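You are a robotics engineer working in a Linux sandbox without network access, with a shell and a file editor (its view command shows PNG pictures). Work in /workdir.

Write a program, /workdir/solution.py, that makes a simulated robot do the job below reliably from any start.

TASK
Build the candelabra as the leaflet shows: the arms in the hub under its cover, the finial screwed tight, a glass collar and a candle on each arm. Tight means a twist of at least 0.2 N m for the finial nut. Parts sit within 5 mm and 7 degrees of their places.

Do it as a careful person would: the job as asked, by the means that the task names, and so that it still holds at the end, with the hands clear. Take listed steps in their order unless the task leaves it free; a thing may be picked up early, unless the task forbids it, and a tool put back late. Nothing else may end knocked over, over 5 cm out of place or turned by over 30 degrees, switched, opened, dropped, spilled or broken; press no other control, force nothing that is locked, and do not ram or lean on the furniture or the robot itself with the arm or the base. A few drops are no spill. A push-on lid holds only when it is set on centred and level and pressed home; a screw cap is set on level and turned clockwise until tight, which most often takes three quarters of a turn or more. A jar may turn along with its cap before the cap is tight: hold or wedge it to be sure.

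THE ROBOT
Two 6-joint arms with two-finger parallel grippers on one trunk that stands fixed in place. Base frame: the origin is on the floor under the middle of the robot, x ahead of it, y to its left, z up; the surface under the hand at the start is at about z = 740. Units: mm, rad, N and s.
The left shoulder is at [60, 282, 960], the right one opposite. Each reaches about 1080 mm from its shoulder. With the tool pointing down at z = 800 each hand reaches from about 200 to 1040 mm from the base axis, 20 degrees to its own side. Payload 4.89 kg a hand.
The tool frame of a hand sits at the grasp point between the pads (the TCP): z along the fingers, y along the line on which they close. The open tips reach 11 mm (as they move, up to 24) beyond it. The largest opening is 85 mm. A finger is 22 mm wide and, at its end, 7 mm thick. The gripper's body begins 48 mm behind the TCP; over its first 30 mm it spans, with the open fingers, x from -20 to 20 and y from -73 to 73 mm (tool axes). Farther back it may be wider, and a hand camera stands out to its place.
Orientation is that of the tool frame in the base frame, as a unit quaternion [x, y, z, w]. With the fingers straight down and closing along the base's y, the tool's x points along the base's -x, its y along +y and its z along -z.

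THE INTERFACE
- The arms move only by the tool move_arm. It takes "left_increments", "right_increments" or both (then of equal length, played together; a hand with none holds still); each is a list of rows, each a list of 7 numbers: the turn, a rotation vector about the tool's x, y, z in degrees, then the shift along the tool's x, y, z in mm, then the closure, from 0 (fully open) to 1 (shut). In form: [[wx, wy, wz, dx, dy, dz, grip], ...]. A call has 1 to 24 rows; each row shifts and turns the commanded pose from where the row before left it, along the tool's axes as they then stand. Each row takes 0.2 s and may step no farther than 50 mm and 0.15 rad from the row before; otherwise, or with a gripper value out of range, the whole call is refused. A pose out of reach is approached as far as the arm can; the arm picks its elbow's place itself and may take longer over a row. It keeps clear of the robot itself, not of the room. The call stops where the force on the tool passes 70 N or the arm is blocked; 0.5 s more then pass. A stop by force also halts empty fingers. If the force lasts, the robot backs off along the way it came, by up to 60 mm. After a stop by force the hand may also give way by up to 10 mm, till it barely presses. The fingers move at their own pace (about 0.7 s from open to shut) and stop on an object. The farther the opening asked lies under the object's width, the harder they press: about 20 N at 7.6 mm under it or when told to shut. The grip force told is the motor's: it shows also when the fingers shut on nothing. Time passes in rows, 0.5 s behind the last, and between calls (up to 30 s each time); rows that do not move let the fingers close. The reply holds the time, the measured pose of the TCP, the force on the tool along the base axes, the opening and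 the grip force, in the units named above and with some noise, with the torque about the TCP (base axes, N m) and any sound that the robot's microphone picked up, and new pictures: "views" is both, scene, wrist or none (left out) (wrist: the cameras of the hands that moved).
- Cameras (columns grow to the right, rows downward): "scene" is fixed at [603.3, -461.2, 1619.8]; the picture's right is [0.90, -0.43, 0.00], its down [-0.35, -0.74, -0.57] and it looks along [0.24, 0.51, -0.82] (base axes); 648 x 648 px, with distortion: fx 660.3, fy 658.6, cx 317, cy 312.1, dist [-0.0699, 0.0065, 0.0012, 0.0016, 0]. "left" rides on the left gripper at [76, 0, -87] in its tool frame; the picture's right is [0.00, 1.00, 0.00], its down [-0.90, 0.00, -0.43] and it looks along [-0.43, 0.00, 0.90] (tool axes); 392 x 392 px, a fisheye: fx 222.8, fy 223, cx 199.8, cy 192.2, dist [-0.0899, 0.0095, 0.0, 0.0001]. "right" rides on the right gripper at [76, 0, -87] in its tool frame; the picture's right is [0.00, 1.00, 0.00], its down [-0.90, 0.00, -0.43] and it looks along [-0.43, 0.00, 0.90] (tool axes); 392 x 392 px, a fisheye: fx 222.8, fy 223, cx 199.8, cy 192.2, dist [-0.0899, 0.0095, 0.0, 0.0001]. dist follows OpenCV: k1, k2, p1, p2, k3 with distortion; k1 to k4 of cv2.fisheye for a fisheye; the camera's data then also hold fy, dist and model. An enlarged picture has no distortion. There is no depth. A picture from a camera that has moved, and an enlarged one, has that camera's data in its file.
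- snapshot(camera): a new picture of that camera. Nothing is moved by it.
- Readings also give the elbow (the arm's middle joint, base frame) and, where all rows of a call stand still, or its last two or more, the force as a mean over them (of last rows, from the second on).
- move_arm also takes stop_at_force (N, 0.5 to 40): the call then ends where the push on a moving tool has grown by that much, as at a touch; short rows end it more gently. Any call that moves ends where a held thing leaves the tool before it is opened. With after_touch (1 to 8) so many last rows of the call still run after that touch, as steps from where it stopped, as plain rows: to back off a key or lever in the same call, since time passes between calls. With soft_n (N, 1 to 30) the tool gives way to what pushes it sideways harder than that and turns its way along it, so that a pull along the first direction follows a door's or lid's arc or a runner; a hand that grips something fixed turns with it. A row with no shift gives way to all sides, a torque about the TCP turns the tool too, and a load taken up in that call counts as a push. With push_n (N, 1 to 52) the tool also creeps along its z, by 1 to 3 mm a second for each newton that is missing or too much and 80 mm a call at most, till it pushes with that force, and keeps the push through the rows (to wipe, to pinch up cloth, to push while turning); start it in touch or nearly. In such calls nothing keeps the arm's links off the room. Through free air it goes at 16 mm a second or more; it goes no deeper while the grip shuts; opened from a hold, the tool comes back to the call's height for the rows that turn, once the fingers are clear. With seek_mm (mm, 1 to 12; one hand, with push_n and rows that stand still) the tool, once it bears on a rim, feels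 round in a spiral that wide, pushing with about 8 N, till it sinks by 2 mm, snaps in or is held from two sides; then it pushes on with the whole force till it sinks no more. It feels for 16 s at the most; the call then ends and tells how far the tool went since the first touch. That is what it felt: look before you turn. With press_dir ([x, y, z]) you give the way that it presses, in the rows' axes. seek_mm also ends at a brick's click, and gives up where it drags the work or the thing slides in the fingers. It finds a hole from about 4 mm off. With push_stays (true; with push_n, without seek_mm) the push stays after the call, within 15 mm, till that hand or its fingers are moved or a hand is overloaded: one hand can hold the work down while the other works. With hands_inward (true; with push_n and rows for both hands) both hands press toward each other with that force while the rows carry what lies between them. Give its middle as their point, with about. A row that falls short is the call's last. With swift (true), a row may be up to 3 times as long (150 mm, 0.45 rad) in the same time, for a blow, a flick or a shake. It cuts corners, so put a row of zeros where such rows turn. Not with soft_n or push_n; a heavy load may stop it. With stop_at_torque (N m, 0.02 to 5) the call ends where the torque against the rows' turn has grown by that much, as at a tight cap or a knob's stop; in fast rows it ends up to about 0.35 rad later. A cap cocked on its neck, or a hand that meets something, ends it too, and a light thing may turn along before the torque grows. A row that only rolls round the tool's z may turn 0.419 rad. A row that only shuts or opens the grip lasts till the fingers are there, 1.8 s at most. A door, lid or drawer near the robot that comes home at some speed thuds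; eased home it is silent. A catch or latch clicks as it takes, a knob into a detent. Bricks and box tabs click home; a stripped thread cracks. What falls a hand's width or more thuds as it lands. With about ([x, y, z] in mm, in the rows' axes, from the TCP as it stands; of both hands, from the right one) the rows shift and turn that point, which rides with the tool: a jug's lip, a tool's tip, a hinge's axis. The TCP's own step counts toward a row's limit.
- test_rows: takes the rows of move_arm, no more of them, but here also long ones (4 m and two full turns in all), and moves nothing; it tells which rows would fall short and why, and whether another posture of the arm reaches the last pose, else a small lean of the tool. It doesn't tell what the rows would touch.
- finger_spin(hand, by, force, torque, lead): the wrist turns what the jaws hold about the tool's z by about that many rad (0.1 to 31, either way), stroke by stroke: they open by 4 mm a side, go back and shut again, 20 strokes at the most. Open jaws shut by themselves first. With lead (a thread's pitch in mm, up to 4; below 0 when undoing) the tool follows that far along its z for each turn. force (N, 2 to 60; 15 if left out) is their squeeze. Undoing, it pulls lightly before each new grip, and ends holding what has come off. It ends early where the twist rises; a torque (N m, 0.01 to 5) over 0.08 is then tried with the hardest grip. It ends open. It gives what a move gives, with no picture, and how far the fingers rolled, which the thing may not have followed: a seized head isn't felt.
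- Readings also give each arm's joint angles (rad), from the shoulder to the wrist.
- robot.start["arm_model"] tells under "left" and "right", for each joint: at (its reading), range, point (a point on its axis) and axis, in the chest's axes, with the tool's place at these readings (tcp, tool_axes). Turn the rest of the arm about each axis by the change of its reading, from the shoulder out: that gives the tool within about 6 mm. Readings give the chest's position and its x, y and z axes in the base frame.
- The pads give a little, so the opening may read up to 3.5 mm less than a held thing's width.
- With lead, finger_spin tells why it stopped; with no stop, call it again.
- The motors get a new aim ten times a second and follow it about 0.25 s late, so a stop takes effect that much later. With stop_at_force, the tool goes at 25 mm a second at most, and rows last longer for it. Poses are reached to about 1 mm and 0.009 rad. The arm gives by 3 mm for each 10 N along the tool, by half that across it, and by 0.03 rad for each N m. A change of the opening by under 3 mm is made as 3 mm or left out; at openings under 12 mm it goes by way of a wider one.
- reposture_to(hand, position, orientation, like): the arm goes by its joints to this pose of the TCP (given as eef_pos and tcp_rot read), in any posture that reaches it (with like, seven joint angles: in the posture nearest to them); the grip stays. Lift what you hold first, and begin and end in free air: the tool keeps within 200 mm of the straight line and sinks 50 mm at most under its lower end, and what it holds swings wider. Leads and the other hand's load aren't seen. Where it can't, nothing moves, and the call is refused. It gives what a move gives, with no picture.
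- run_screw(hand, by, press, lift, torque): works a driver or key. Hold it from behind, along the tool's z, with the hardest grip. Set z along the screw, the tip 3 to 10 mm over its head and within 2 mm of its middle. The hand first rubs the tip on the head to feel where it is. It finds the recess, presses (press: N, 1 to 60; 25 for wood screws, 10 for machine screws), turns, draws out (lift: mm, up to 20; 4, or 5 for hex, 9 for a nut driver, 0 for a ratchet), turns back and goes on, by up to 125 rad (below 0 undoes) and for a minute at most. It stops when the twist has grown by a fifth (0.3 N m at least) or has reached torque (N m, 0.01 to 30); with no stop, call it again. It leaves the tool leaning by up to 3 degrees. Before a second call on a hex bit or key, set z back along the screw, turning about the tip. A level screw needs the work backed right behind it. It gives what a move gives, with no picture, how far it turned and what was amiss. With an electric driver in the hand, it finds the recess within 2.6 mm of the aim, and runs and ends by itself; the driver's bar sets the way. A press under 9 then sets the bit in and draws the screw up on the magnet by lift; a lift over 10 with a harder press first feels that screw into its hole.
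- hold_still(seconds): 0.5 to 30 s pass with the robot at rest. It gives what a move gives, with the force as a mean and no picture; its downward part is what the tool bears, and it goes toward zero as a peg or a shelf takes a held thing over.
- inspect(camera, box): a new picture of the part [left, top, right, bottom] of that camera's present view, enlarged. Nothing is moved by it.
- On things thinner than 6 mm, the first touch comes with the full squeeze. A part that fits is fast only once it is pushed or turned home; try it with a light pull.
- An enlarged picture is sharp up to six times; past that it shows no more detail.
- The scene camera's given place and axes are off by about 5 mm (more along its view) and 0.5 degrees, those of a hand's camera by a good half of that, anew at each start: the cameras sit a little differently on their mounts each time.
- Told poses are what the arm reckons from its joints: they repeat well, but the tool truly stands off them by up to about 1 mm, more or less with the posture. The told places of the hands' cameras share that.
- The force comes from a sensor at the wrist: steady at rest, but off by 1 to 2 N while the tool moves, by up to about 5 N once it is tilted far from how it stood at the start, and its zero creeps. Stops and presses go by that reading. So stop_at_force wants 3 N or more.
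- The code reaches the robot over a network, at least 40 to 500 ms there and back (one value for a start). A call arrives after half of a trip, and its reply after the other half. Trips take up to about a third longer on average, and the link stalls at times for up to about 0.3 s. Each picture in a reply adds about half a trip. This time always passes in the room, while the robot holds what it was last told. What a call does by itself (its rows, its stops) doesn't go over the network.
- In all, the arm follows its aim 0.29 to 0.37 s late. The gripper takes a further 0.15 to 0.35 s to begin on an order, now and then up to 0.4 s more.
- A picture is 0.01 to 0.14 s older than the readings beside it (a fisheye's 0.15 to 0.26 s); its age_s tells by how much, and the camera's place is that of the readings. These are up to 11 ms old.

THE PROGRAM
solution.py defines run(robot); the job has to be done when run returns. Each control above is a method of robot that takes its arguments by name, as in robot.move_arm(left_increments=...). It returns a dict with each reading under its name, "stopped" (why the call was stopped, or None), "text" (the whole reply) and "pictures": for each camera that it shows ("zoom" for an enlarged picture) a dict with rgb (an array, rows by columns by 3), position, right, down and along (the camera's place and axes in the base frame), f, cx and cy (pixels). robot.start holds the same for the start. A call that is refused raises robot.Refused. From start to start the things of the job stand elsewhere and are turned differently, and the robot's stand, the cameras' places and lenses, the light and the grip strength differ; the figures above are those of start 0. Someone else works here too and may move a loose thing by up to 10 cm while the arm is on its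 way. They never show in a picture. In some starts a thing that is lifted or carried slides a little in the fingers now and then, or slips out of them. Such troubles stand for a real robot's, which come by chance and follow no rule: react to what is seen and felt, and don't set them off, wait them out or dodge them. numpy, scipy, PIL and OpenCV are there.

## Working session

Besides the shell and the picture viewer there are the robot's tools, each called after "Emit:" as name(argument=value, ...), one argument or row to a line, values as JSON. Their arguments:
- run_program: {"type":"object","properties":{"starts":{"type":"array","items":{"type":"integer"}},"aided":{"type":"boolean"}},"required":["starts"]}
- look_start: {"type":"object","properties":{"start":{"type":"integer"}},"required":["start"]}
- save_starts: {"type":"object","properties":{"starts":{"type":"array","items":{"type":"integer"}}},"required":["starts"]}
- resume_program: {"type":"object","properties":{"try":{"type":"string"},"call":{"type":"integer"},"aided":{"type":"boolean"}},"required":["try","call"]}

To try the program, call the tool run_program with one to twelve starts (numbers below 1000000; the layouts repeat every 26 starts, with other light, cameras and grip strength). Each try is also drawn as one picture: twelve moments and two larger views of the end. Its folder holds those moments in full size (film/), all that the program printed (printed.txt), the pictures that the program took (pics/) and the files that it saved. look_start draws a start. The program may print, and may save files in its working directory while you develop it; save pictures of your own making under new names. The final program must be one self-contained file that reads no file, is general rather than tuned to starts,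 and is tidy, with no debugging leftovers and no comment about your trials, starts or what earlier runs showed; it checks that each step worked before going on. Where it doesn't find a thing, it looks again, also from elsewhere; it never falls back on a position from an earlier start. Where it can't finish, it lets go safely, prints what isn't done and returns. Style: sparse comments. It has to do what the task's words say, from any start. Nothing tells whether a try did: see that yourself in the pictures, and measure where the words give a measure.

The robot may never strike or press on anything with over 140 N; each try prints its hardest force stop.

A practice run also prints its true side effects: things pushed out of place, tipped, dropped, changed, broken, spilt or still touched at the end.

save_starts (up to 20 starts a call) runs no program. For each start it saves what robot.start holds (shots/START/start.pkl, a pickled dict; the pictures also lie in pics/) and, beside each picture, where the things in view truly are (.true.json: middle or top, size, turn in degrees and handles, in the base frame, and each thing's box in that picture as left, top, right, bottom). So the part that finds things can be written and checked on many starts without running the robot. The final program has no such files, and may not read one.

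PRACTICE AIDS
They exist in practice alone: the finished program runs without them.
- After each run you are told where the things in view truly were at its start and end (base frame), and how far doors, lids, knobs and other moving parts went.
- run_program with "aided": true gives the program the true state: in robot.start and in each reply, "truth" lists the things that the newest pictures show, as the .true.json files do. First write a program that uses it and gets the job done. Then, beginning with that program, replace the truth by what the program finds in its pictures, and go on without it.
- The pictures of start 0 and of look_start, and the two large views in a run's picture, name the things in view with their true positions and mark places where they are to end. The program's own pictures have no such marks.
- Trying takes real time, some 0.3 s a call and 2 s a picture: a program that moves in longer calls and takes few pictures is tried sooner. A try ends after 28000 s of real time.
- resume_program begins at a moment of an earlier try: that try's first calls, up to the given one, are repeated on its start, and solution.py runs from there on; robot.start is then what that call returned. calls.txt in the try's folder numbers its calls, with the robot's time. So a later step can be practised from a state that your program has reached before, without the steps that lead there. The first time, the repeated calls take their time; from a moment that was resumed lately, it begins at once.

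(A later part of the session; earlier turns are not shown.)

```bash
cd /workdir && cat dev/a_geom.py dev/g_look.py
```

```text
"""Builds the candelabra in the leaflet's order: bead, hub, arms, cover, finial, collars, candles.

The parts are found by fitting edge models of them to the hand cameras' pictures. Each is grasped, righted by way of
the table or the other hand if need be, lined up with its seat by eye, lowered by touch, and looked at again.
Lengths are in mm, and poses are 4 x 4 matrices in the base frame.
"""
import collections
import contextlib
import copy
import functools
import heapq
import itertools

import numpy as np
import cv2
from scipy import ndimage
from scipy.interpolate import CubicSpline
from scipy.spatial.transform import Rotation

HANDS = ('left', 'right')
EX, EY, EZ = np.eye(3)
DOWN = np.diag([-1.0, 1.0, -1.0])
TABLE, BOARD, TALLEST, TRUNK = 740.0, 748.0, 850.0, 235.0


# ---------------------------------------------------------------- geometry

def norm(v):
    return np.linalg.norm(v, axis=-1)


def unit(v):
    v = np.asarray(v, float)
    return v / np.maximum(norm(v), 1e-9)[..., None]


def rot(axis, degrees):
    v = np.radians(np.asarray(degrees, float))[..., None] * np.asarray(axis, float)
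    return Rotation.from_rotvec(v.reshape(-1, 3)).as_matrix().reshape(v.shape[:-1] + (3, 3))


def pose(R=np.eye(3), p=(0, 0, 0)):
    R, p = np.asarray(R, float), np.asarray(p, float)
    T = np.zeros(np.broadcast_shapes(R.shape[:-2], p.shape[:-1]) + (4, 4))
    T[..., :3, :3], T[..., :3, 3], T[..., 3, 3] = R, p, 1
    return T


def inv(T):
    Rt = np.swapaxes(T[..., :3, :3], -1, -2)
    return pose(Rt, -(Rt @ T[..., :3, 3:])[..., 0])


def apply(T, P):
    P = np.asarray(P, float)
    if P.ndim == 1:
        return T[..., :3, :3] @ P + T[..., :3, 3]
    return P @ np.swapaxes(T[..., :3, :3], -1, -2) + T[..., None, :3, 3]


def moved(T, d):
    return pose(T[..., :3, :3], T[..., :3, 3] + d)


def turned(T, v, about):
    R = Rotation.from_rotvec(v).as_matrix()
    return pose(R, about - R @ about) @ T


def turn_between(A, B):
    return Rotation.from_matrix(B[:3, :3] @ A[:3, :3].T).as_rotvec()


def swing(a, b):
    c = np.cross(a, b)
    return unit(c) * np.arctan2(norm(c), np.dot(a, b))


def angle(a, b):
    return np.degrees(np.arccos(np.clip(np.sum(unit(a) * unit(b), -1), -1, 1)))


def heading(v):
    return np.degrees(np.arctan2(v[..., 1], v[..., 0]))


def level(degrees):
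    return rot(EZ, degrees) @ EX


def line(A, B, step=40.0, turn=0.14):
    v, d = turn_between(A, B), B[:3, 3] - A[:3, 3]
    n = max(1, int(np.ceil(max(norm(d) / step, norm(v) / turn))))
    s = np.arange(1, n + 1)[:, None] / n
    return pose(Rotation.from_rotvec(s * v).as_matrix() @ A[:3, :3], A[:3, 3] + s * d)


def between(points, s):
    return np.stack([np.interp(s, range(len(points)), column) for column in np.transpose(points)], -1)


def lattice(*axes):
    return np.stack(np.meshgrid(*axes, indexing='ij'), -1).reshape(-1, len(axes)).astype(float)


class Chain:
    """Kinematics of one arm, in the elbow-up posture that it starts in."""
    UPPER, FORE, ASIDE, WRIST, TOOL = 425.0, 392.0, 135.0, 100.0, 242.0

    def __init__(self, hand, start):
        model = start['arm_model'][hand]
        self.side = 1 if hand == 'left' else -1
        self.base = np.add(start['chest position'], model['point'][0])
        self.limits = np.degrees(np.delete(model['range'], 2, 0))

    def forward(self, q):
        s = self.side
        q1, q2, q3, q4, q5, q6 = np.moveaxis(q, -1, 0)
        plane = rot(EZ, -s * q1)
        elbow = self.UPPER * rot(EY, q2) @ EZ
        wrist = elbow + self.FORE * rot(EY, q2 + q3) @ EZ
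        pitch = rot(EY, q2 + q3 - q4)
        knuckle = wrist - s * self.ASIDE * EY
        links = np.stack([elbow, wrist, knuckle, knuckle + self.WRIST * pitch @ EX], -2)
        links = links @ np.swapaxes(plane, -1, -2) + self.base
        R = plane @ pitch @ rot(EX, s * (q5 - 90)) @ rot(EZ, s * q6) @ DOWN
        return pose(R, links[..., 3, :] + self.TOOL * R[..., 2]), links

    def balls(self, q):
        T, links = self.forward(q)
        joints = np.concatenate([links, apply(T, (0, 0, -225))[..., None, :]], -2)
        return between(np.eye(5), [0, 0.3, 0.5, 0.68, 0.85, 1, 1.5, 2, 2.5, 3, 4]) @ joints

    def tour(self, stops, pace, point=None):
        """Tool poses through the stops, `pace` of a longest row apart. The joints go straight, or else the point."""
        def at(s):
            tools = self.forward(between(stops, s))[0]
            if point is None:
                return tools
            return moved(tools, between(apply(self.forward(stops)[0], point), s) - apply(tools, point))

        s = np.linspace(0, len(stops) - 1, 40 * len(stops) - 39)
        steps = inv(at(s[:-1])) @ at(s[1:])
        effort = np.maximum(norm(steps[:, :3, 3]) / 44, Rotation.from_matrix(steps[:, :3, :3]).magnitude() / 0.135)
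        effort = np.r_[0, np.cumsum(effort + 1e-6)]
        return at(np.interp(np.linspace(0, effort[-1], int(np.ceil(effort[-1] / pace)) + 1)[1:], effort, s))

    def inverse(self, T):
        """Joint angles in degrees, and the slack: under 0 the pose is out of reach, from 1 on it is easy."""
        s, R = self.side, T[..., :3, :3]
        w = T[..., :3, 3] - self.TOOL * R[..., 2] - self.base
        r = np.sqrt(np.maximum(w[..., 0] ** 2 + w[..., 1] ** 2 - self.ASIDE ** 2, 1))
        yaw = heading(w) + np.degrees(np.arctan2(s * self.ASIDE, r))
        R = rot(EZ, -yaw) @ R
        bend = np.degrees(np.arcsin(np.clip(R[..., 1, 2], -1, 1)))
        pitch = np.degrees(np.arctan2(-R[..., 0, 2], -R[..., 2, 2]))
        roll = heading((rot(EX, -bend) @ rot(EY, -pitch) @ R @ DOWN)[..., 0])
        x = r - self.WRIST * np.cos(np.radians(pitch))
        z = w[..., 2] + self.WRIST * np.sin(np.radians(pitch))
        span = np.hypot(x, z)
        fold = np.arccos(np.clip((span ** 2 - self.UPPER ** 2 - self.FORE ** 2) / (2 * self.UPPER * self.FORE), -1, 1))
        lift = np.arctan2(x, z) - np.arctan2(self.FORE * np.sin(fold), self.UPPER + self.FORE * np.cos(fold))
        lift, fold = np.degrees(lift), np.degrees(fold)
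        q = np.stack([-s * yaw, lift, fold, lift + fold - pitch, 90 + s * bend, s * roll], -1)
        room = np.minimum(q - self.limits[:, 0], self.limits[:, 1] - q).min(-1)
        ahead = self.base[0] + x * np.cos(np.radians(yaw)) + np.minimum(s * self.ASIDE * np.sin(np.radians(yaw)), 0)
        slack = np.min([(self.UPPER + self.FORE - 10 - span) / 50, (span - 300) / 50, (room - 4) / 20,
                        (ahead - TRUNK) / 50, (68 + s * bend) / 25, (53 - s * bend) / 15,
                        (110 - np.abs(pitch)) / 10], 0)
        return q, slack


# ---------------------------------------------------------------- keeping track of the parts

PLAIN = {'collar': 0.4, 'cover': 0.38, 'bead': 0.36, 'hub': 0.3, 'candle': 0.38, 'arm': 0.3, 'finial': 0.3,
         'foot': 0.25}
SURE = {'collar': 0.35, 'cover': 0.25, 'bead': 0.33, 'hub': 0.25, 'candle': 0.24, 'arm': 0.22, 'finial': 0.24,
        'foot': 0.2}
SEATED = {'collar': 0.23, 'cover': 0.27, 'bead': 0.22, 'hub': 0.22, 'candle': 0.13, 'arm': 0.15, 'finial': 0.15}
LONG = ('arm', 'candle')


class Scout(Rig):
    def __init__(self, robot):
        super().__init__(robot)
        self.kit, self.built = {shape.name: shape for shape in make_parts() + make_fixtures()}, []

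    def others(self, *excepted):
        return [thing for thing in self.things if not thing.lost and thing not in excepted]

    def free_hand(self, P):
        return min(self.hands, key=lambda hand: norm(P - hand.chain.base) + 1e4 * bool(hand.load))

    def survey(self, shift=0.0):
        views = []
        for hand, ys in zip(self.hands, ((620, 420, 220), (-460, -270, -90, 60))):
            stations = pose(rot(EY, -14) @ DOWN, lattice([770 - shift], np.add(ys, shift), [1075]))
            self.grip(hand, 85)
            if hand.mount is MOUNT and not any(self.calibrate(hand, tool) for tool in stations):
                raise Trouble(f'the {hand.name} camera does not see its fingers')
            for tool in stations:
                self.travel(hand, tool)
                self.rest()
                views += [self.picture(hand, (x, tool[1, 3], BOARD), 375) for x in (690, 900)]
            self.park(hand)
        return views

    def take_stock(self):
        self.things, views = [], self.survey()
        self.table = table_corners(views)
        for names in STOCK:
            missing = self.find(names, views)
            for shift in (60, -35):
                if missing:
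                    missing = self.find(missing, self.survey(shift), patience=10)
            if missing:
                raise Trouble(f'the {missing[0]} was not found')

    def find(self, names, views, near=None, doubt=False, patience=5):
        """Adds things of these names that the views show, doubtful ones after a close look. Returns the names left."""
        low, high = self.table + [(-5, 20), (60 * doubt, -20)]
        if names == ['leaflet']:
            low, high = (1030, -150), (1140, 400)
        elif near is not None:
            low, high = np.maximum(low, near[:2] - 150), np.minimum(high, near[:2] + 150)
        views = without(views, self.others(), self.table, names == ['finial'])
        names, pool, barred = list(names), [], []
        while names and len(barred) < patience:
            known = self.others()
            for name in dict.fromkeys(names):
                if name == 'arm' or name not in [thing.name for thing in pool]:
                    seeds, tries = holders(name, known), 3 if name in FIXTURES else 10
                    pool += candidates(self.kit[name], views, known, self.table, low, high, seeds, tries, barred)
            pool = [thing for thing in pool if not thing.intrudes(known, 6)]
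            if not pool:
                break
            for thing in pool:
                cups = holders('candle', known) if thing.name == 'candle' else []
                housed = any(norm(cup[:3, 3] - thing.T[:3, 3]) < 8 for cup in cups)
                thing.score = rate(thing, views) * (1.7 if housed else 1)
            best = max(pool, key=lambda thing: thing.score)
            pool.remove(best)
            self.note('found', best.name, best.middle, best.score)  #D
            if not doubt and best.score >= PLAIN.get(best.name, 0.12) or best.name in SURE and self.examine(best):
                self.things.append(best)
                names.remove(best.name)
                views = without(views, [best])
            else:
                barred.append(best)
            pool = [t for t in pool if t.name in names and t.score > 0.15 and norm(t.middle - best.middle) > 25]
        return names

    def sharpen(self, thing, views):
        """Fits the thing closely to the views, past the things that hide some of it."""
        views = [view.behind(thing.near(self.others(thing), 40)) for view in views]
        thing.T = fit(thing.shape, thing.T, views, FINE)
        if angle(thing.T[:3, 2], EZ) < 3 and thing.name != 'arm':
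            thing.T = fit(thing.shape, thing.T, views, FINE[2:], standing()[:2])
        return rate(thing, views, 0.45)

    def examine(self, thing):
        """Looks closely at the place of a loose thing. Updates its pose, or tells that it is not there."""
        P, shape, known = thing.middle, thing.shape, self.others(thing)
        hand, views = self.free_hand(P), []
        seeds = [thing.T] + [T for T in holders(thing.name, known) if norm(T[:2, 3] - P[:2]) < 60]
        for count, enough in ((2, 1.3), (1, 0.9)):
            views += self.look_around(hand, P, 2 * shape.reach + 60, count, views, thing.near(known, 150))
            clean = without(views, [t for t in thing.near(known, 100) if t.name not in BOARDS])
            pool = candidates(shape, clean, known, self.table, P[:2] - 45, P[:2] + 45, seeds, 6,
                              enough=1.5 * SURE[thing.name])
            bare = without(views, thing.near(known, 100), self.table, fixtures=True)
            pool = [t for t in pool if norm(t.middle - P) < 70 and not t.intrudes(known, 6) and rate(t, bare) > 0.05]
            pool = sorted(pool, key=lambda t: -rate(t, clean))[:3]
            if pool and thing.name == 'bead':
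                pool = [self.find_bore(hand, pool[0], views, thing.near(known, 150))]
            best = max(pool, key=lambda t: self.sharpen_as(t, thing, views), default=None)
            self.note('examined', thing.name, [(t.middle, angle(t.T[:3, 2], EZ), t.score) for t in pool])  #D
            if best and best.score > enough * SURE[thing.name] * shape.likelihood(best.T):
                thing.T, thing.score = best.T, best.score
                self.compare(thing)  #D
                return True
            if not best or best.score < 0.5 * SURE[thing.name]:
                break
        return False

    def find_bore(self, hand, bead, views, near):
        """The bead turned to where its bore is. Takes more views till one looks into the bore."""
        for _ in range(4):
            seen = [view.behind(near) for view in views]
            best = max(bores(bead, seen), key=lambda trial: mouth(trial, seen)[0], default=bead)
            plain, slant = mouth(best, seen)
            self.note('bore', angle(best.T[:3, 2], EZ), plain, slant)  #D
            if plain > 0.4 and slant < 40:
                break
            side = best.T[:3, 2] * np.sign(best.T[2, 2]) if plain > 0.4 else None
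            views += self.look_around(hand, bead.middle, 110, 1, views, near, slants=(0, 20, 35, 50, 62, 72), side=side)
        return best

    def examine_on(self, thing, place):
        """Looks whether the thing is at its place or on the way down to it, and updates its pose."""
        hand, shape, views = self.free_hand(place.point), thing.shape, []
        goals, heights = place.goals[:8 if thing.name == 'hub' else 1], np.arange(0, min(place.depth, 40) + 4, 4)
        thing.lost, self.ghosts = True, place.ghosts(shape)
        for count in (2, 1, 1):
            P = apply(goals[0], shape.middle)
            views += self.look_around(hand, P, 2 * shape.reach + 70, count, views, self.built)
            pool = [Thing(shape, above(goal, height)) for goal in goals for height in heights]
            best = max(pool, key=lambda trial: self.sharpen(trial, views))
            self.note('examined on', thing.name, best.T[:3, 3] - place.point, angle(best.T[:3, 2], EZ), best.score)  #D
            if best.score > SEATED[thing.name]:
                thing.T, thing.lost = best.T, False
            if not 0.55 < best.score / SEATED[thing.name] < 1.4:
                break
        return not thing.lost

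    def sharpen_as(self, trial, thing, views):
        was, thing.lost = thing.lost, True
        score = self.sharpen(trial, views)
        thing.lost = was
        return score

    def recover(self, thing):
        """Finds a thing that is not where it was: nearby first, then anywhere on the table."""
        thing.lost, P = True, np.r_[np.clip(thing.middle[:2], *self.table), BOARD]
        if self.find([thing.name], self.look_around(self.free_hand(P), P, 340, 3), P, doubt=True):
            if all(self.find([thing.name], self.survey(shift), doubt=True, patience=8) for shift in (0, 60)):
                raise Trouble(f'the {thing.name} was not found again')
        self.things.remove(thing)
        return self.things[-1]

    def aligned(self, view, anchors, screens):
        """The view with its camera shifted so that the anchors are where they are known to be."""
        group, seen = Group(anchors), view.behind(screens)
        D = nudged(group, pose(), seen, 0.01)
        score = support(group, D, [seen], 0.45)
        self.note('aligned', [a.name for a in anchors], D[:3, 3], score)  #D
        if score > 0.2 and norm(apply(D, group.middle) - group.middle) < 2.5:
            return view.changed(camera=inv(D) @ view.camera)
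        return view

    def riders(self, seat):
        return [seat] + [rider for thing in self.built if thing.seat is seat for rider in self.riders(thing)]

    def track(self, anchors, views, follow=True):
        """Tells whether the first anchor is about where it was; `follow` updates it and the parts that it bears."""
        group, seat = Group(anchors), anchors[0]
        tilt = 0.6 if seat.name == 'arm' and len(views) > 1 else 0.1
        turns = {'foot': 0.02, 'hub': (tilt, tilt, 4), 'arm': (tilt, tilt, 2)}[seat.name]
        ties = leash(group, pose(), (3, 3, 50), turns) + [tie_point(seat.T[:3, 3], EZ, seat.T[:3, 3], 0.2)]
        D = fit(group, pose(), views, (3,) + FINE, ties)
        score = support(group, D, views, 0.45)
        self.note('tracked', seat.name, follow, apply(D, group.middle) - group.middle, np.degrees(turn_between(pose(), D)), score)  #D
        there = score > (0.17 if len(views) < 2 else 0.145)
        for thing in self.riders(seat) if there and follow else ():
            thing.T = D @ thing.T
        return there

    def load_view(self, hand, thing):
        return self.picture(hand, thing.middle, 2 * thing.shape.reach + 30).behind(thing.near(self.others(thing), 40))

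    def settle_load(self, hand, T, views):
        shape, turns = hand.load.shape, (0.4, 5, 0.4) if hand.grasp.width < 15 else (1.5, 5, 1.5)
        T = fit(shape, T, views, (3,) + FINE, leash(shape, T, 2, turns, hand.T[:3, :3]))
        return support(shape, T, views, 0.45), T

    def check_load(self, hand, view):
        """Tells from one view whether the part sits in the fingers as it did, and if so makes its pose more exact."""
        thing, shape = hand.load, hand.load.shape
        T = nudged(shape, thing.T, view)
        score, shift = support(shape, T, [view], 0.45), norm(T[:3, 3] - thing.T[:3, 3])
        firm = shift < 2.2 and score > max(0.8 * SURE[thing.name], 0.8 * self.settle_load(hand, thing.T, [view])[0])
        self.note('load', thing.name, firm, score, self.settle_load(hand, thing.T, [view])[0], (T[:3, 3] - thing.T[:3, 3]) @ hand.T[:3, :3])  #D
        if firm:
            self.regrasp(hand, T)
        return firm

    def measure_load(self, hand, views):
        """Finds from two views how the part sits in the fingers, where it may have slid."""
        thing, shape, axes = hand.load, hand.load.shape, hand.T[:3, :3]
        score, T = self.settle_load(hand, thing.T, views)
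        if score < 1.6 * SURE[thing.name]:
            pivot, far = apply(hand.T, (fingertip(hand.grasp.width) - 6) * EZ), 15 if thing.name in LONG else 5
            slides = [moved(turned(thing.T, 0.1 * turn * axes[:, 1], pivot), axes @ [x, 0, z])
                      for turn, x, z in lattice(np.arange(-far, far + 1), (0, 5, -5), (0, 5, 11, -5))]
            slides.sort(key=lambda slid: -support(shape, slid, views, 2.0))
            best = max((self.settle_load(hand, slid, views) for slid in slides[:6]), key=lambda pair: pair[0])
            if best[0] > 1.2 * score:
                score, T = best
        self.note('measured', thing.name, score, (apply(T, shape.middle) - thing.middle) @ axes, np.degrees(turn_between(thing.T, T)) @ axes)  #D
        if score < 0.7 * SURE[thing.name]:
            raise Trouble(f'the {thing.name} is not seen in the fingers')
        swung = angle(thing.T[:3, 2], T[:3, 2]) > 20
        self.regrasp(hand, T)
        self.compare(thing)  #D
        if swung:
            hand.grasp = hand.grasp._replace(kind='loose')
            raise Trouble(f'the {thing.name} has swung round in the fingers')

    def regrasp(self, hand, T):
        hand.load.T, hand.grasp = T, hand.grasp._replace(tool=inv(T) @ hand.T)

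    def locate_work(self, hand):
        """Finds the candelabra as far as it is built, where it was or nearby."""
        foot, arms = self.built[0], [thing for thing in self.built if thing.name == 'arm']
        for wide in (False, True):
            if wide:
                views = self.look_around(hand, foot.middle, 380, 3)
                P, loose = foot.middle[:2], self.others(*self.built)
                clean = without(views, loose, self.table)
                pool = candidates(foot.shape, clean, loose, self.table, P - 150, P + 150, tries=4)
                if not pool:
                    break
                shift = (max(pool, key=lambda t: rate(t, views)).middle - foot.middle) * [1, 1, 0]
                turns = [turned(pose(p=shift), np.radians(a) * EZ, foot.middle + shift)
                         for a in around(4 if self.built[2:] else 360)]
                self.shift_work(max(turns, key=lambda D: support(Group(self.built[2:] or self.built), D, views, 2.0)))
            group = Group(self.built)
            views = self.look_around(hand, foot.middle + 25 * EZ, 250 if arms else 200, 2)
            views = [view.behind(foot.near(self.others(*self.built), 60)) for view in views]
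            ties = leash(group, pose(), (9, 9, 1), (0.02, 0.02, 5))
            D = fit(group, pose(), views, (4, 3) + FINE, ties)
            self.note('work', apply(D, foot.middle), np.degrees(turn_between(pose(), D)), support(group, D, views, 0.45))  #D
            if support(group, D, views, 0.45) > (0.13 if wide else 0.19):
                self.shift_work(D)
                seen = [self.track([arm], [view.behind(t for t in self.built if t is not arm) for view in views])
                        for arm in arms]
                if wide or all(seen):
                    return
        raise Trouble('the candelabra was not found')

    def shift_work(self, D):
        for thing in self.built:
            thing.T = D @ thing.T
```

```bash
cd /workdir && cat dev/h_plan.py; cat dev/env.py; cat runs/032_start101/trace.txt
```

```text
# ---------------------------------------------------------------- planning grasps

APPROACH = np.array([0, 10, 22, 36, 52, 75.0])
HOVER, PASSING = 70.0, 14.0
SPINS = pose(rot(EZ, around(15)))


class Place(collections.namedtuple('Place', 'name seat offset depth spins')):
    """Where a part belongs: on which thing, and how deep it slides on."""

    @property
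    def goals(self):
        return self.seat.T @ self.offset @ self.spins

    @property
    def point(self):
        return apply(self.seat.T, self.offset[:3, 3])

    def lifted(self, goal, height):
        """The part's pose so high over a goal, which is given in the frame of the seat."""
        return self.seat.T @ goal @ pose(p=np.multiply.outer(height, EZ))

    def ghosts(self, shape):
        return [Thing(shape, above(self.goals[0], height)) for height in np.linspace(0, self.depth, 3)]

    def height(self, thing):
        return (thing.T[:3, 3] - self.point) @ self.seat.T[:3, 2]

    def holds(self, thing):
        off = thing.T[:3, 3] - self.point
        return norm(off[:2]) < 3 and off[2] < (10 if self.name == 'finial' else 2.5) and angle(thing.T[:3, 2], EZ) < 6


def widest(width, clear, margins):
    return next((min(width + margin, 85) for margin in margins if clear(min(width + margin, 85))), None)


class Planner:
    """Finds how a part can get to its place: at once, by way of the table, or from hand to hand."""

    def __init__(self, scout, thing, place, gap=1.5):
        self.scout, self.thing, self.place, self.gap = scout, thing, place, gap
        self.things, self.grasps, self.known = scout.others(thing), grasps(thing.shape), {}

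    def once(self, key, work):
            self.known[key] = work()

    def leaving(self, hand, tool, width, things, margins):
        """The opening at which the fingers can come to the pose and close there, or None."""
        if room(hand, tool[None], width + 4, things)[0] < self.gap:
            return None
        return widest(width, lambda w: room(hand, back(tool, APPROACH), w, things).min() >= self.gap, margins)

    def settings(self, hand, grasp, goals, rise):
        """The goals at which the hand can set the part on from above and let go, with that opening and a cost."""
        tools, margin = goals @ grasp.tool, 0.05 + 0.12 * self.gap
        cost = (hand.strain(tools, margin) + hand.strain(above(tools, rise), margin)) / 2
        cost += norm(hand.chain.inverse(tools)[0] - hand.joints) / 300
        if self.thing.name == 'hub':  # with one socket to the back, no cup stands out over the table's edge
            cost += 1 - np.cos(np.radians(3 * heading(goals[:, :3, 0])))
        for k in np.argsort(cost)[:np.isfinite(cost).sum()]:
            opening = self.leaving(hand, tools[k], grasp.width, self.things, (18, 10))
            way_down = above(tools[k], np.linspace(0, rise, 7))
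            if opening and room(hand, way_down, grasp.width, self.things).min() >= self.gap:
                if self.thing.shape.distance(apply(back(grasp.tool, APPROACH), gripper(round(opening)).skin)).min() > 1:
                    yield goals[k], opening, cost[k]

    def direct(self, hand, grasp):
        if self.thing.name == 'arm' and grasp.width != HEAD:
            return None
        if angle(grasp.tool[:3, 2], -EZ) > (8 if self.thing.name == 'finial' else 65):
            return None
        settings = self.settings(hand, grasp, self.place.goals, self.place.depth + HOVER)
        return self.once((hand.name, grasp.kind), lambda: next(settings, None))

    def spots(self):
        """Free places on the bare table, the nearest to the middle and to the part first."""
        P = lattice(np.arange(self.scout.table[0, 0] + 55, 900, 25), np.arange(-300, 500, 25), [TABLE + 6])
        gaps = np.min([t.distance(P + h * EZ) - 25 * (t.name not in BOARDS) for t in self.things for h in (0, 100)], 0)
        farthest = np.max([norm(P - hand.chain.base) for hand in self.scout.hands], 0)
        order = np.argsort(norm(P - self.thing.middle) / 200 + np.maximum(90 - gaps, 0) / 25 + farthest / 80)
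        return list(P[order][gaps[order] > self.thing.shape.reach + 5][:10] - 6 * EZ)

    def aside(self, hand, grasp, R=None):
        """The setting on a free place of the table, in the attitude R or the part's present one."""
        shape, R = self.thing.shape, self.thing.T[:3, :3] if R is None else R
        if angle(R[:, 2], EZ) < 20 and shape.name != 'arm':
            R = Rotation.from_rotvec(swing(R[:, 2], EZ)).as_matrix() @ R
        goals = SPINS @ pose(R, -R @ shape.middle - ((shape.skin - shape.middle) @ R[2]).min() * EZ)
        spots = self.once('spots', self.spots)
        return next((setting for spot in spots for setting in self.settings(hand, grasp, moved(goals, spot), 25)), None)

    def by_table(self, hand, grasp):
        if self.thing.name == 'arm' or angle(grasp.tool[:3, 2], -EZ) > 62:
            return None

        def work():
            for k, spot in enumerate(self.once('spots', self.spots)):
                setting = next(self.settings(hand, grasp, moved(SPINS, spot), 25), None)
                if setting and self.once(('from', k), lambda: self.pick(pose(p=spot), [self.direct])):
                    return setting
        return self.once(('table', hand.name, grasp.kind), work)

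    def apart(self, first, second):
        """The gap between two hands while a part goes from the first grasp to the second."""
        gaps = []
        for still, moving in ((first, second), (second, first)):
            claw = gripper(round(moving.width + PASSING))
            skin = apply(inv(still.tool) @ back(moving.tool, APPROACH[:5:2]), claw.skin)
            near = np.abs(skin - claw.middle).max(-1) < 115
            spare = gripper(round(still.width)).distance(skin[near]) - np.tile(claw.room, (3, 1))[near]
            gaps.append(spare.min(initial=25))
        return min(gaps)

    def by_hands(self, giver, grasp, way=None):
        """Where the giver holds the part out, the other hand's grasp on it, and how awkward that is."""
        taker, way = giver.other, way or self.direct
        _, jaws, axes = np.transpose([g.tool[:3, :3] for g in self.grasps], (2, 0, 1))
        spread, alike = angle(axes, grasp.tool[:3, 2]), np.abs(jaws @ grasp.tool[:3, 1])
        cost = np.array([g.cost for g in self.grasps]) + np.abs(spread - 110) / 40 + angle(axes, -EZ) / 40 + 0.4 * alike
        options = (k for k in np.argsort(cost) if spread[k] > 60 and way(taker, self.grasps[k]))
        gaps = {k: self.apart(grasp, self.grasps[k]) for k in itertools.islice(options, 18)}
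        awkward = {k: cost[k] + max(6 - gap, 0) for k, gap in gaps.items() if gap > 0.6 + self.gap}
        for k in sorted(awkward, key=awkward.get)[:3]:
            meeting = self.meeting(giver, grasp, self.grasps[k])
            if meeting is not None:
                return meeting, self.grasps[k], awkward[k]
        return None

    def meeting(self, giver, grasp, second):
        """A pose of the part in free air, if it can be not over the candelabra, where both hands can hold it."""
        shape, taker, a = self.thing.shape, giver.other, lattice(around(30), [0, 25, 45, 65, 85], around(30))
        R = rot(EZ, a[:, 0]) @ rot(EY, -a[:, 1]) @ DOWN @ rot(EZ, a[:, 2]) @ grasp.tool[:3, :3].T
        P = lattice([720, 820], [-80, 40, 160, 280], [880, 960, 1040])
        poses = pose(R[:, None], P - (R @ shape.middle)[:, None]).reshape(-1, 4, 4)
        cost = giver.strain(poses @ grasp.tool) + taker.strain(poses @ second.tool) + poses[:, 2, 3] / 150
        cost += np.tile(norm((P - self.scout.built[0].middle)[:, :2]) < 115, len(R))
        for k in np.argsort(cost)[:min(np.isfinite(cost).sum(), 60)]:
            gives, takes = back(poses[k] @ grasp.tool, [0, 75]), back(poses[k] @ second.tool, [0, 75, 120])
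            limbs = giver.body(gives[0], grasp.width)[1:]
            if (least_gaps(apply(poses[k, None], shape.skin), 0, self.things)[0] >= 24
                    and room(giver, gives, 85, self.things).min() >= 24
                    and room(taker, takes, 85, self.things + limbs).min() >= 24):
                return poses[k]
        return None

    def by_both(self, giver, grasp):
        return self.by_hands(giver, grasp, self.by_table)

    def pick(self, T, ways, avoided=(), lean=50):
        """The handiest grasp on the part at T from which one of the ways leads on: hand, grasp and opening."""
        tools, own = T @ np.array([g.tool for g in self.grasps]), np.array([g.cost for g in self.grasps])
        for tool in avoided:
            own = own + 3 * (angle(tools[:, :3, 1], tool[:3, 1]) + angle(tools[:, :3, 2], tool[:3, 2]) < 40)
        hands = self.scout.hands
        cost = np.array([hand.strain(tools, 0.15) + hand.strain(back(tools, APPROACH[-1])) + own +
                         norm(T[:3, 3] - hand.chain.base) / 250 for hand in hands])
        cost[:, angle(tools[:, :3, 2], -EZ) > lean] = np.inf
        order = np.argsort(cost, None)[:np.isfinite(cost).sum()]
        things = self.things + [Thing(self.thing.shape, T)]

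        @functools.lru_cache(None)
        def gap(h, k):
            return room(hands[h], tools[k, None], self.grasps[k].width + 4, self.things)[0]

        for way in ways:
            alone, found = way not in (self.by_hands, self.by_both), []
            for h, k in zip(*np.unravel_index(order, cost.shape)):
                hand, grasp = hands[h], self.grasps[k]
                if found and cost[h, k] > min(found)[0] + 2 * (not alone) or len(found) > 30:
                    break
                setting = (way != self.aside or gap(h, k) >= self.gap) and way(hand, grasp) if alone else (0, 0, 0)
                if not setting or found and alone and cost[h, k] + setting[2] > min(found)[0]:
                    continue
                way_in = back(tools[k], APPROACH)
                opening = gap(h, k) >= self.gap and widest(
                    grasp.width, lambda w: room(hand, way_in, w, things).min() >= self.gap, (26, 18, 11))
                if opening and room(hand, above(tools[k], [15, 35]), grasp.width, self.things).min() > 0:
                    tight = max(4 - gap(h, k), 0) / 2 + (min(grasp.width + 26, 85) - opening) / 10
                    found.append((cost[h, k] + setting[2] + tight, h, k, opening))
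            found.sort()
            if not alone:
                passings = ((option, way(hands[option[1]], self.grasps[option[2]])) for option in found)
                passings = itertools.islice((pair for pair in passings if pair[1]), 6)
                found = [option for option, passing in sorted(passings, key=lambda pair: pair[0][0] + pair[1][2])]
            if found:
                _, h, k, opening = found[0]
                return hands[h], self.grasps[k], opening
        return None
import sys,glob,pickle,time,json,os
sys.path.insert(0,'/workdir/dev')
for _f in sorted(glob.glob('/workdir/dev/[a-j]_*.py'))+['/workdir/dev/z_debug.py']: exec(compile(open(_f).read(),_f,'exec'))
from mont import mont
Rig.note=lambda self,*a: print(*[_fmt(x) for x in a])
class _R:
    class Refused(Exception): pass
def rundir(run): return run if isinstance(run,str) and '/' in run else glob.glob(f'/workdir/runs/{run}*')[0]
@functools.lru_cache(None)
def records(run):
    out={}
    with open(rundir(run)+'/views.pkl','rb') as f:
        while True:
            try: r=pickle.load(f)
            except EOFError: return out
            r['dir']=rundir(run); out[r['state']['count']]=r
_first=None
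def builder(state):
    global _first
    if _first is None:
        r=_R(); r.start=pickle.load(open('/workdir/shots/0/start.pkl','rb')); _first=Builder(r)
    b=copy.copy(_first); b.hands=[copy.copy(h) for h in b.hands]; b.hands[0].other,b.hands[1].other=b.hands[::-1]
    _restore(b,state); return b
def pic_of(r):
    fs=sorted(glob.glob(r['dir']+'/pics/*_zoom.png'),key=lambda f:int(os.path.basename(f).split('_')[0]))
    k=sorted(records(r['dir'])).index(r['state']['count'])
    return cv2.imread(fs[k])[...,::-1].copy()
def view_of(r):
    b=builder(r['state']); h=b.hands[HANDS.index(r['hand'])]
    return View(dict(r,rgb=pic_of(r)),r['camera']).behind(h.body()[:1]+h.other.body())
def draw(view,items,scale=1,crop=None):
    im=cv2.resize(view.rgb[...,::-1],None,fx=scale,fy=scale,interpolation=cv2.INTER_CUBIC)
    U=[]
    for shape,T in items:
        P,N,w,o,_=view.edges(shape,T)
        uv=(view.project(P)[0]+.5)*scale-.5; U.append(uv)
        for u,oo in zip(uv,o): cv2.circle(im,(int(round(u[0])),int(round(u[1]))),1,(0,255,0) if oo else (255,255,0),-1)
    if crop and len(np.concatenate(U)):
        U=np.concatenate(U); c=(U.min(0)+U.max(0))/2; r=(U.max(0)-U.min(0)).max()/2*crop+5
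        im=cv2.getRectSubPix(im,(int(2*r),int(2*r)),tuple(c))
    return im
def show(run,counts,out='/workdir/m1.png',cols=3,size=440,model=True,crop=None):
    R=records(run); ims=[]
    for c in counts:
        v=view_of(R[c]); b=builder(R[c]['state'])
        im=draw(v,[(t.shape,t.T) for t in b.things if t.name in ORDER and model]); cv2.putText(im,str(c),(5,25),0,.8,(0,0,255),2); ims.append(im)
    mont(ims,out,cols,size)
def replay_examine(run,counts,name):
    R=records(run); b=builder(R[counts[0]]['state']); V=[view_of(R[c]) for c in counts]; b.truth=R[counts[-1]]['truth']
    P=V[0].eye+0; ray=unit(V[0].rays(V[0].size/2))
    thing=min([t for t in b.things if t.name==name],key=lambda t:norm(np.cross(t.middle-P,ray)))
    it=iter([V[:2],V[2:3],V[3:]]); b.look_around=lambda *a,**k: next(it); b.grip=lambda *a:None
    return b,thing,V,b.examine(thing)
def survey_of(run):
    """the first survey of a run without logs, from its pictures"""
    fs=sorted(glob.glob(rundir(run)+'/pics/*_zoom.png'))[:18]; b=builder(dict(count=0,table=None,things=[],built=[],hands=[])); V=[]
    def load(f):
        j=json.load(open(f[:-4]+'.json')); j['rgb']=cv2.imread(f)[...,::-1].copy()
        R=Rotation.from_matrix(np.c_[j['right'],j['down'],j['along']]).as_matrix()
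        return j,pose(R,j['position'])@inv(MOUNT)
    for hand,part in zip(b.hands,(fs[:8],fs[8:])):
        it=iter(part); hand.mount=MOUNT; hand.opening=85.1; hand.other.T=hand.other.home
        def call(control,**k):
            j,hand.T=load(next(it)); return {'pictures':{'zoom':j}}
        b.call=call; b.keep=lambda *a:None; hand.T=load(part[0])[1]
        b.travel=lambda *a:None; b.rest=lambda *a:None; b.calibrate(hand,hand.T); V+=[b.picture(hand,np.array([800,0,740.]),375) for _ in part[2:]]
    b.table=table_corners(V)
    return b,V
1 t=2.6 move_arm {'right_increments': 7} [559.5, -469.8, 1080.1] [-0.4, -0.4, -0.2] [0.04, 0.0, 0.0] 85.2  right joints allow a turn about the tool's z of: [3.316, -2.618]
2 t=4.0 move_arm {'right_increments': 1} [560.2, -470.8, 1080.2] [0.3, -0.2, -0.8] [0.04, 0.09, -0.01] 85.2  right joints allow a turn about the tool's z of: [3.316, -2.618]
3 t=5.5 move_arm {'right_increments': 1} [559.6, -469.8, 1080.2] [0.2, -0.4, -0.5] [0.05, 0.07, -0.01] 85.2  right joints allow a turn about the tool's z of: [3.316, -2.618]
```

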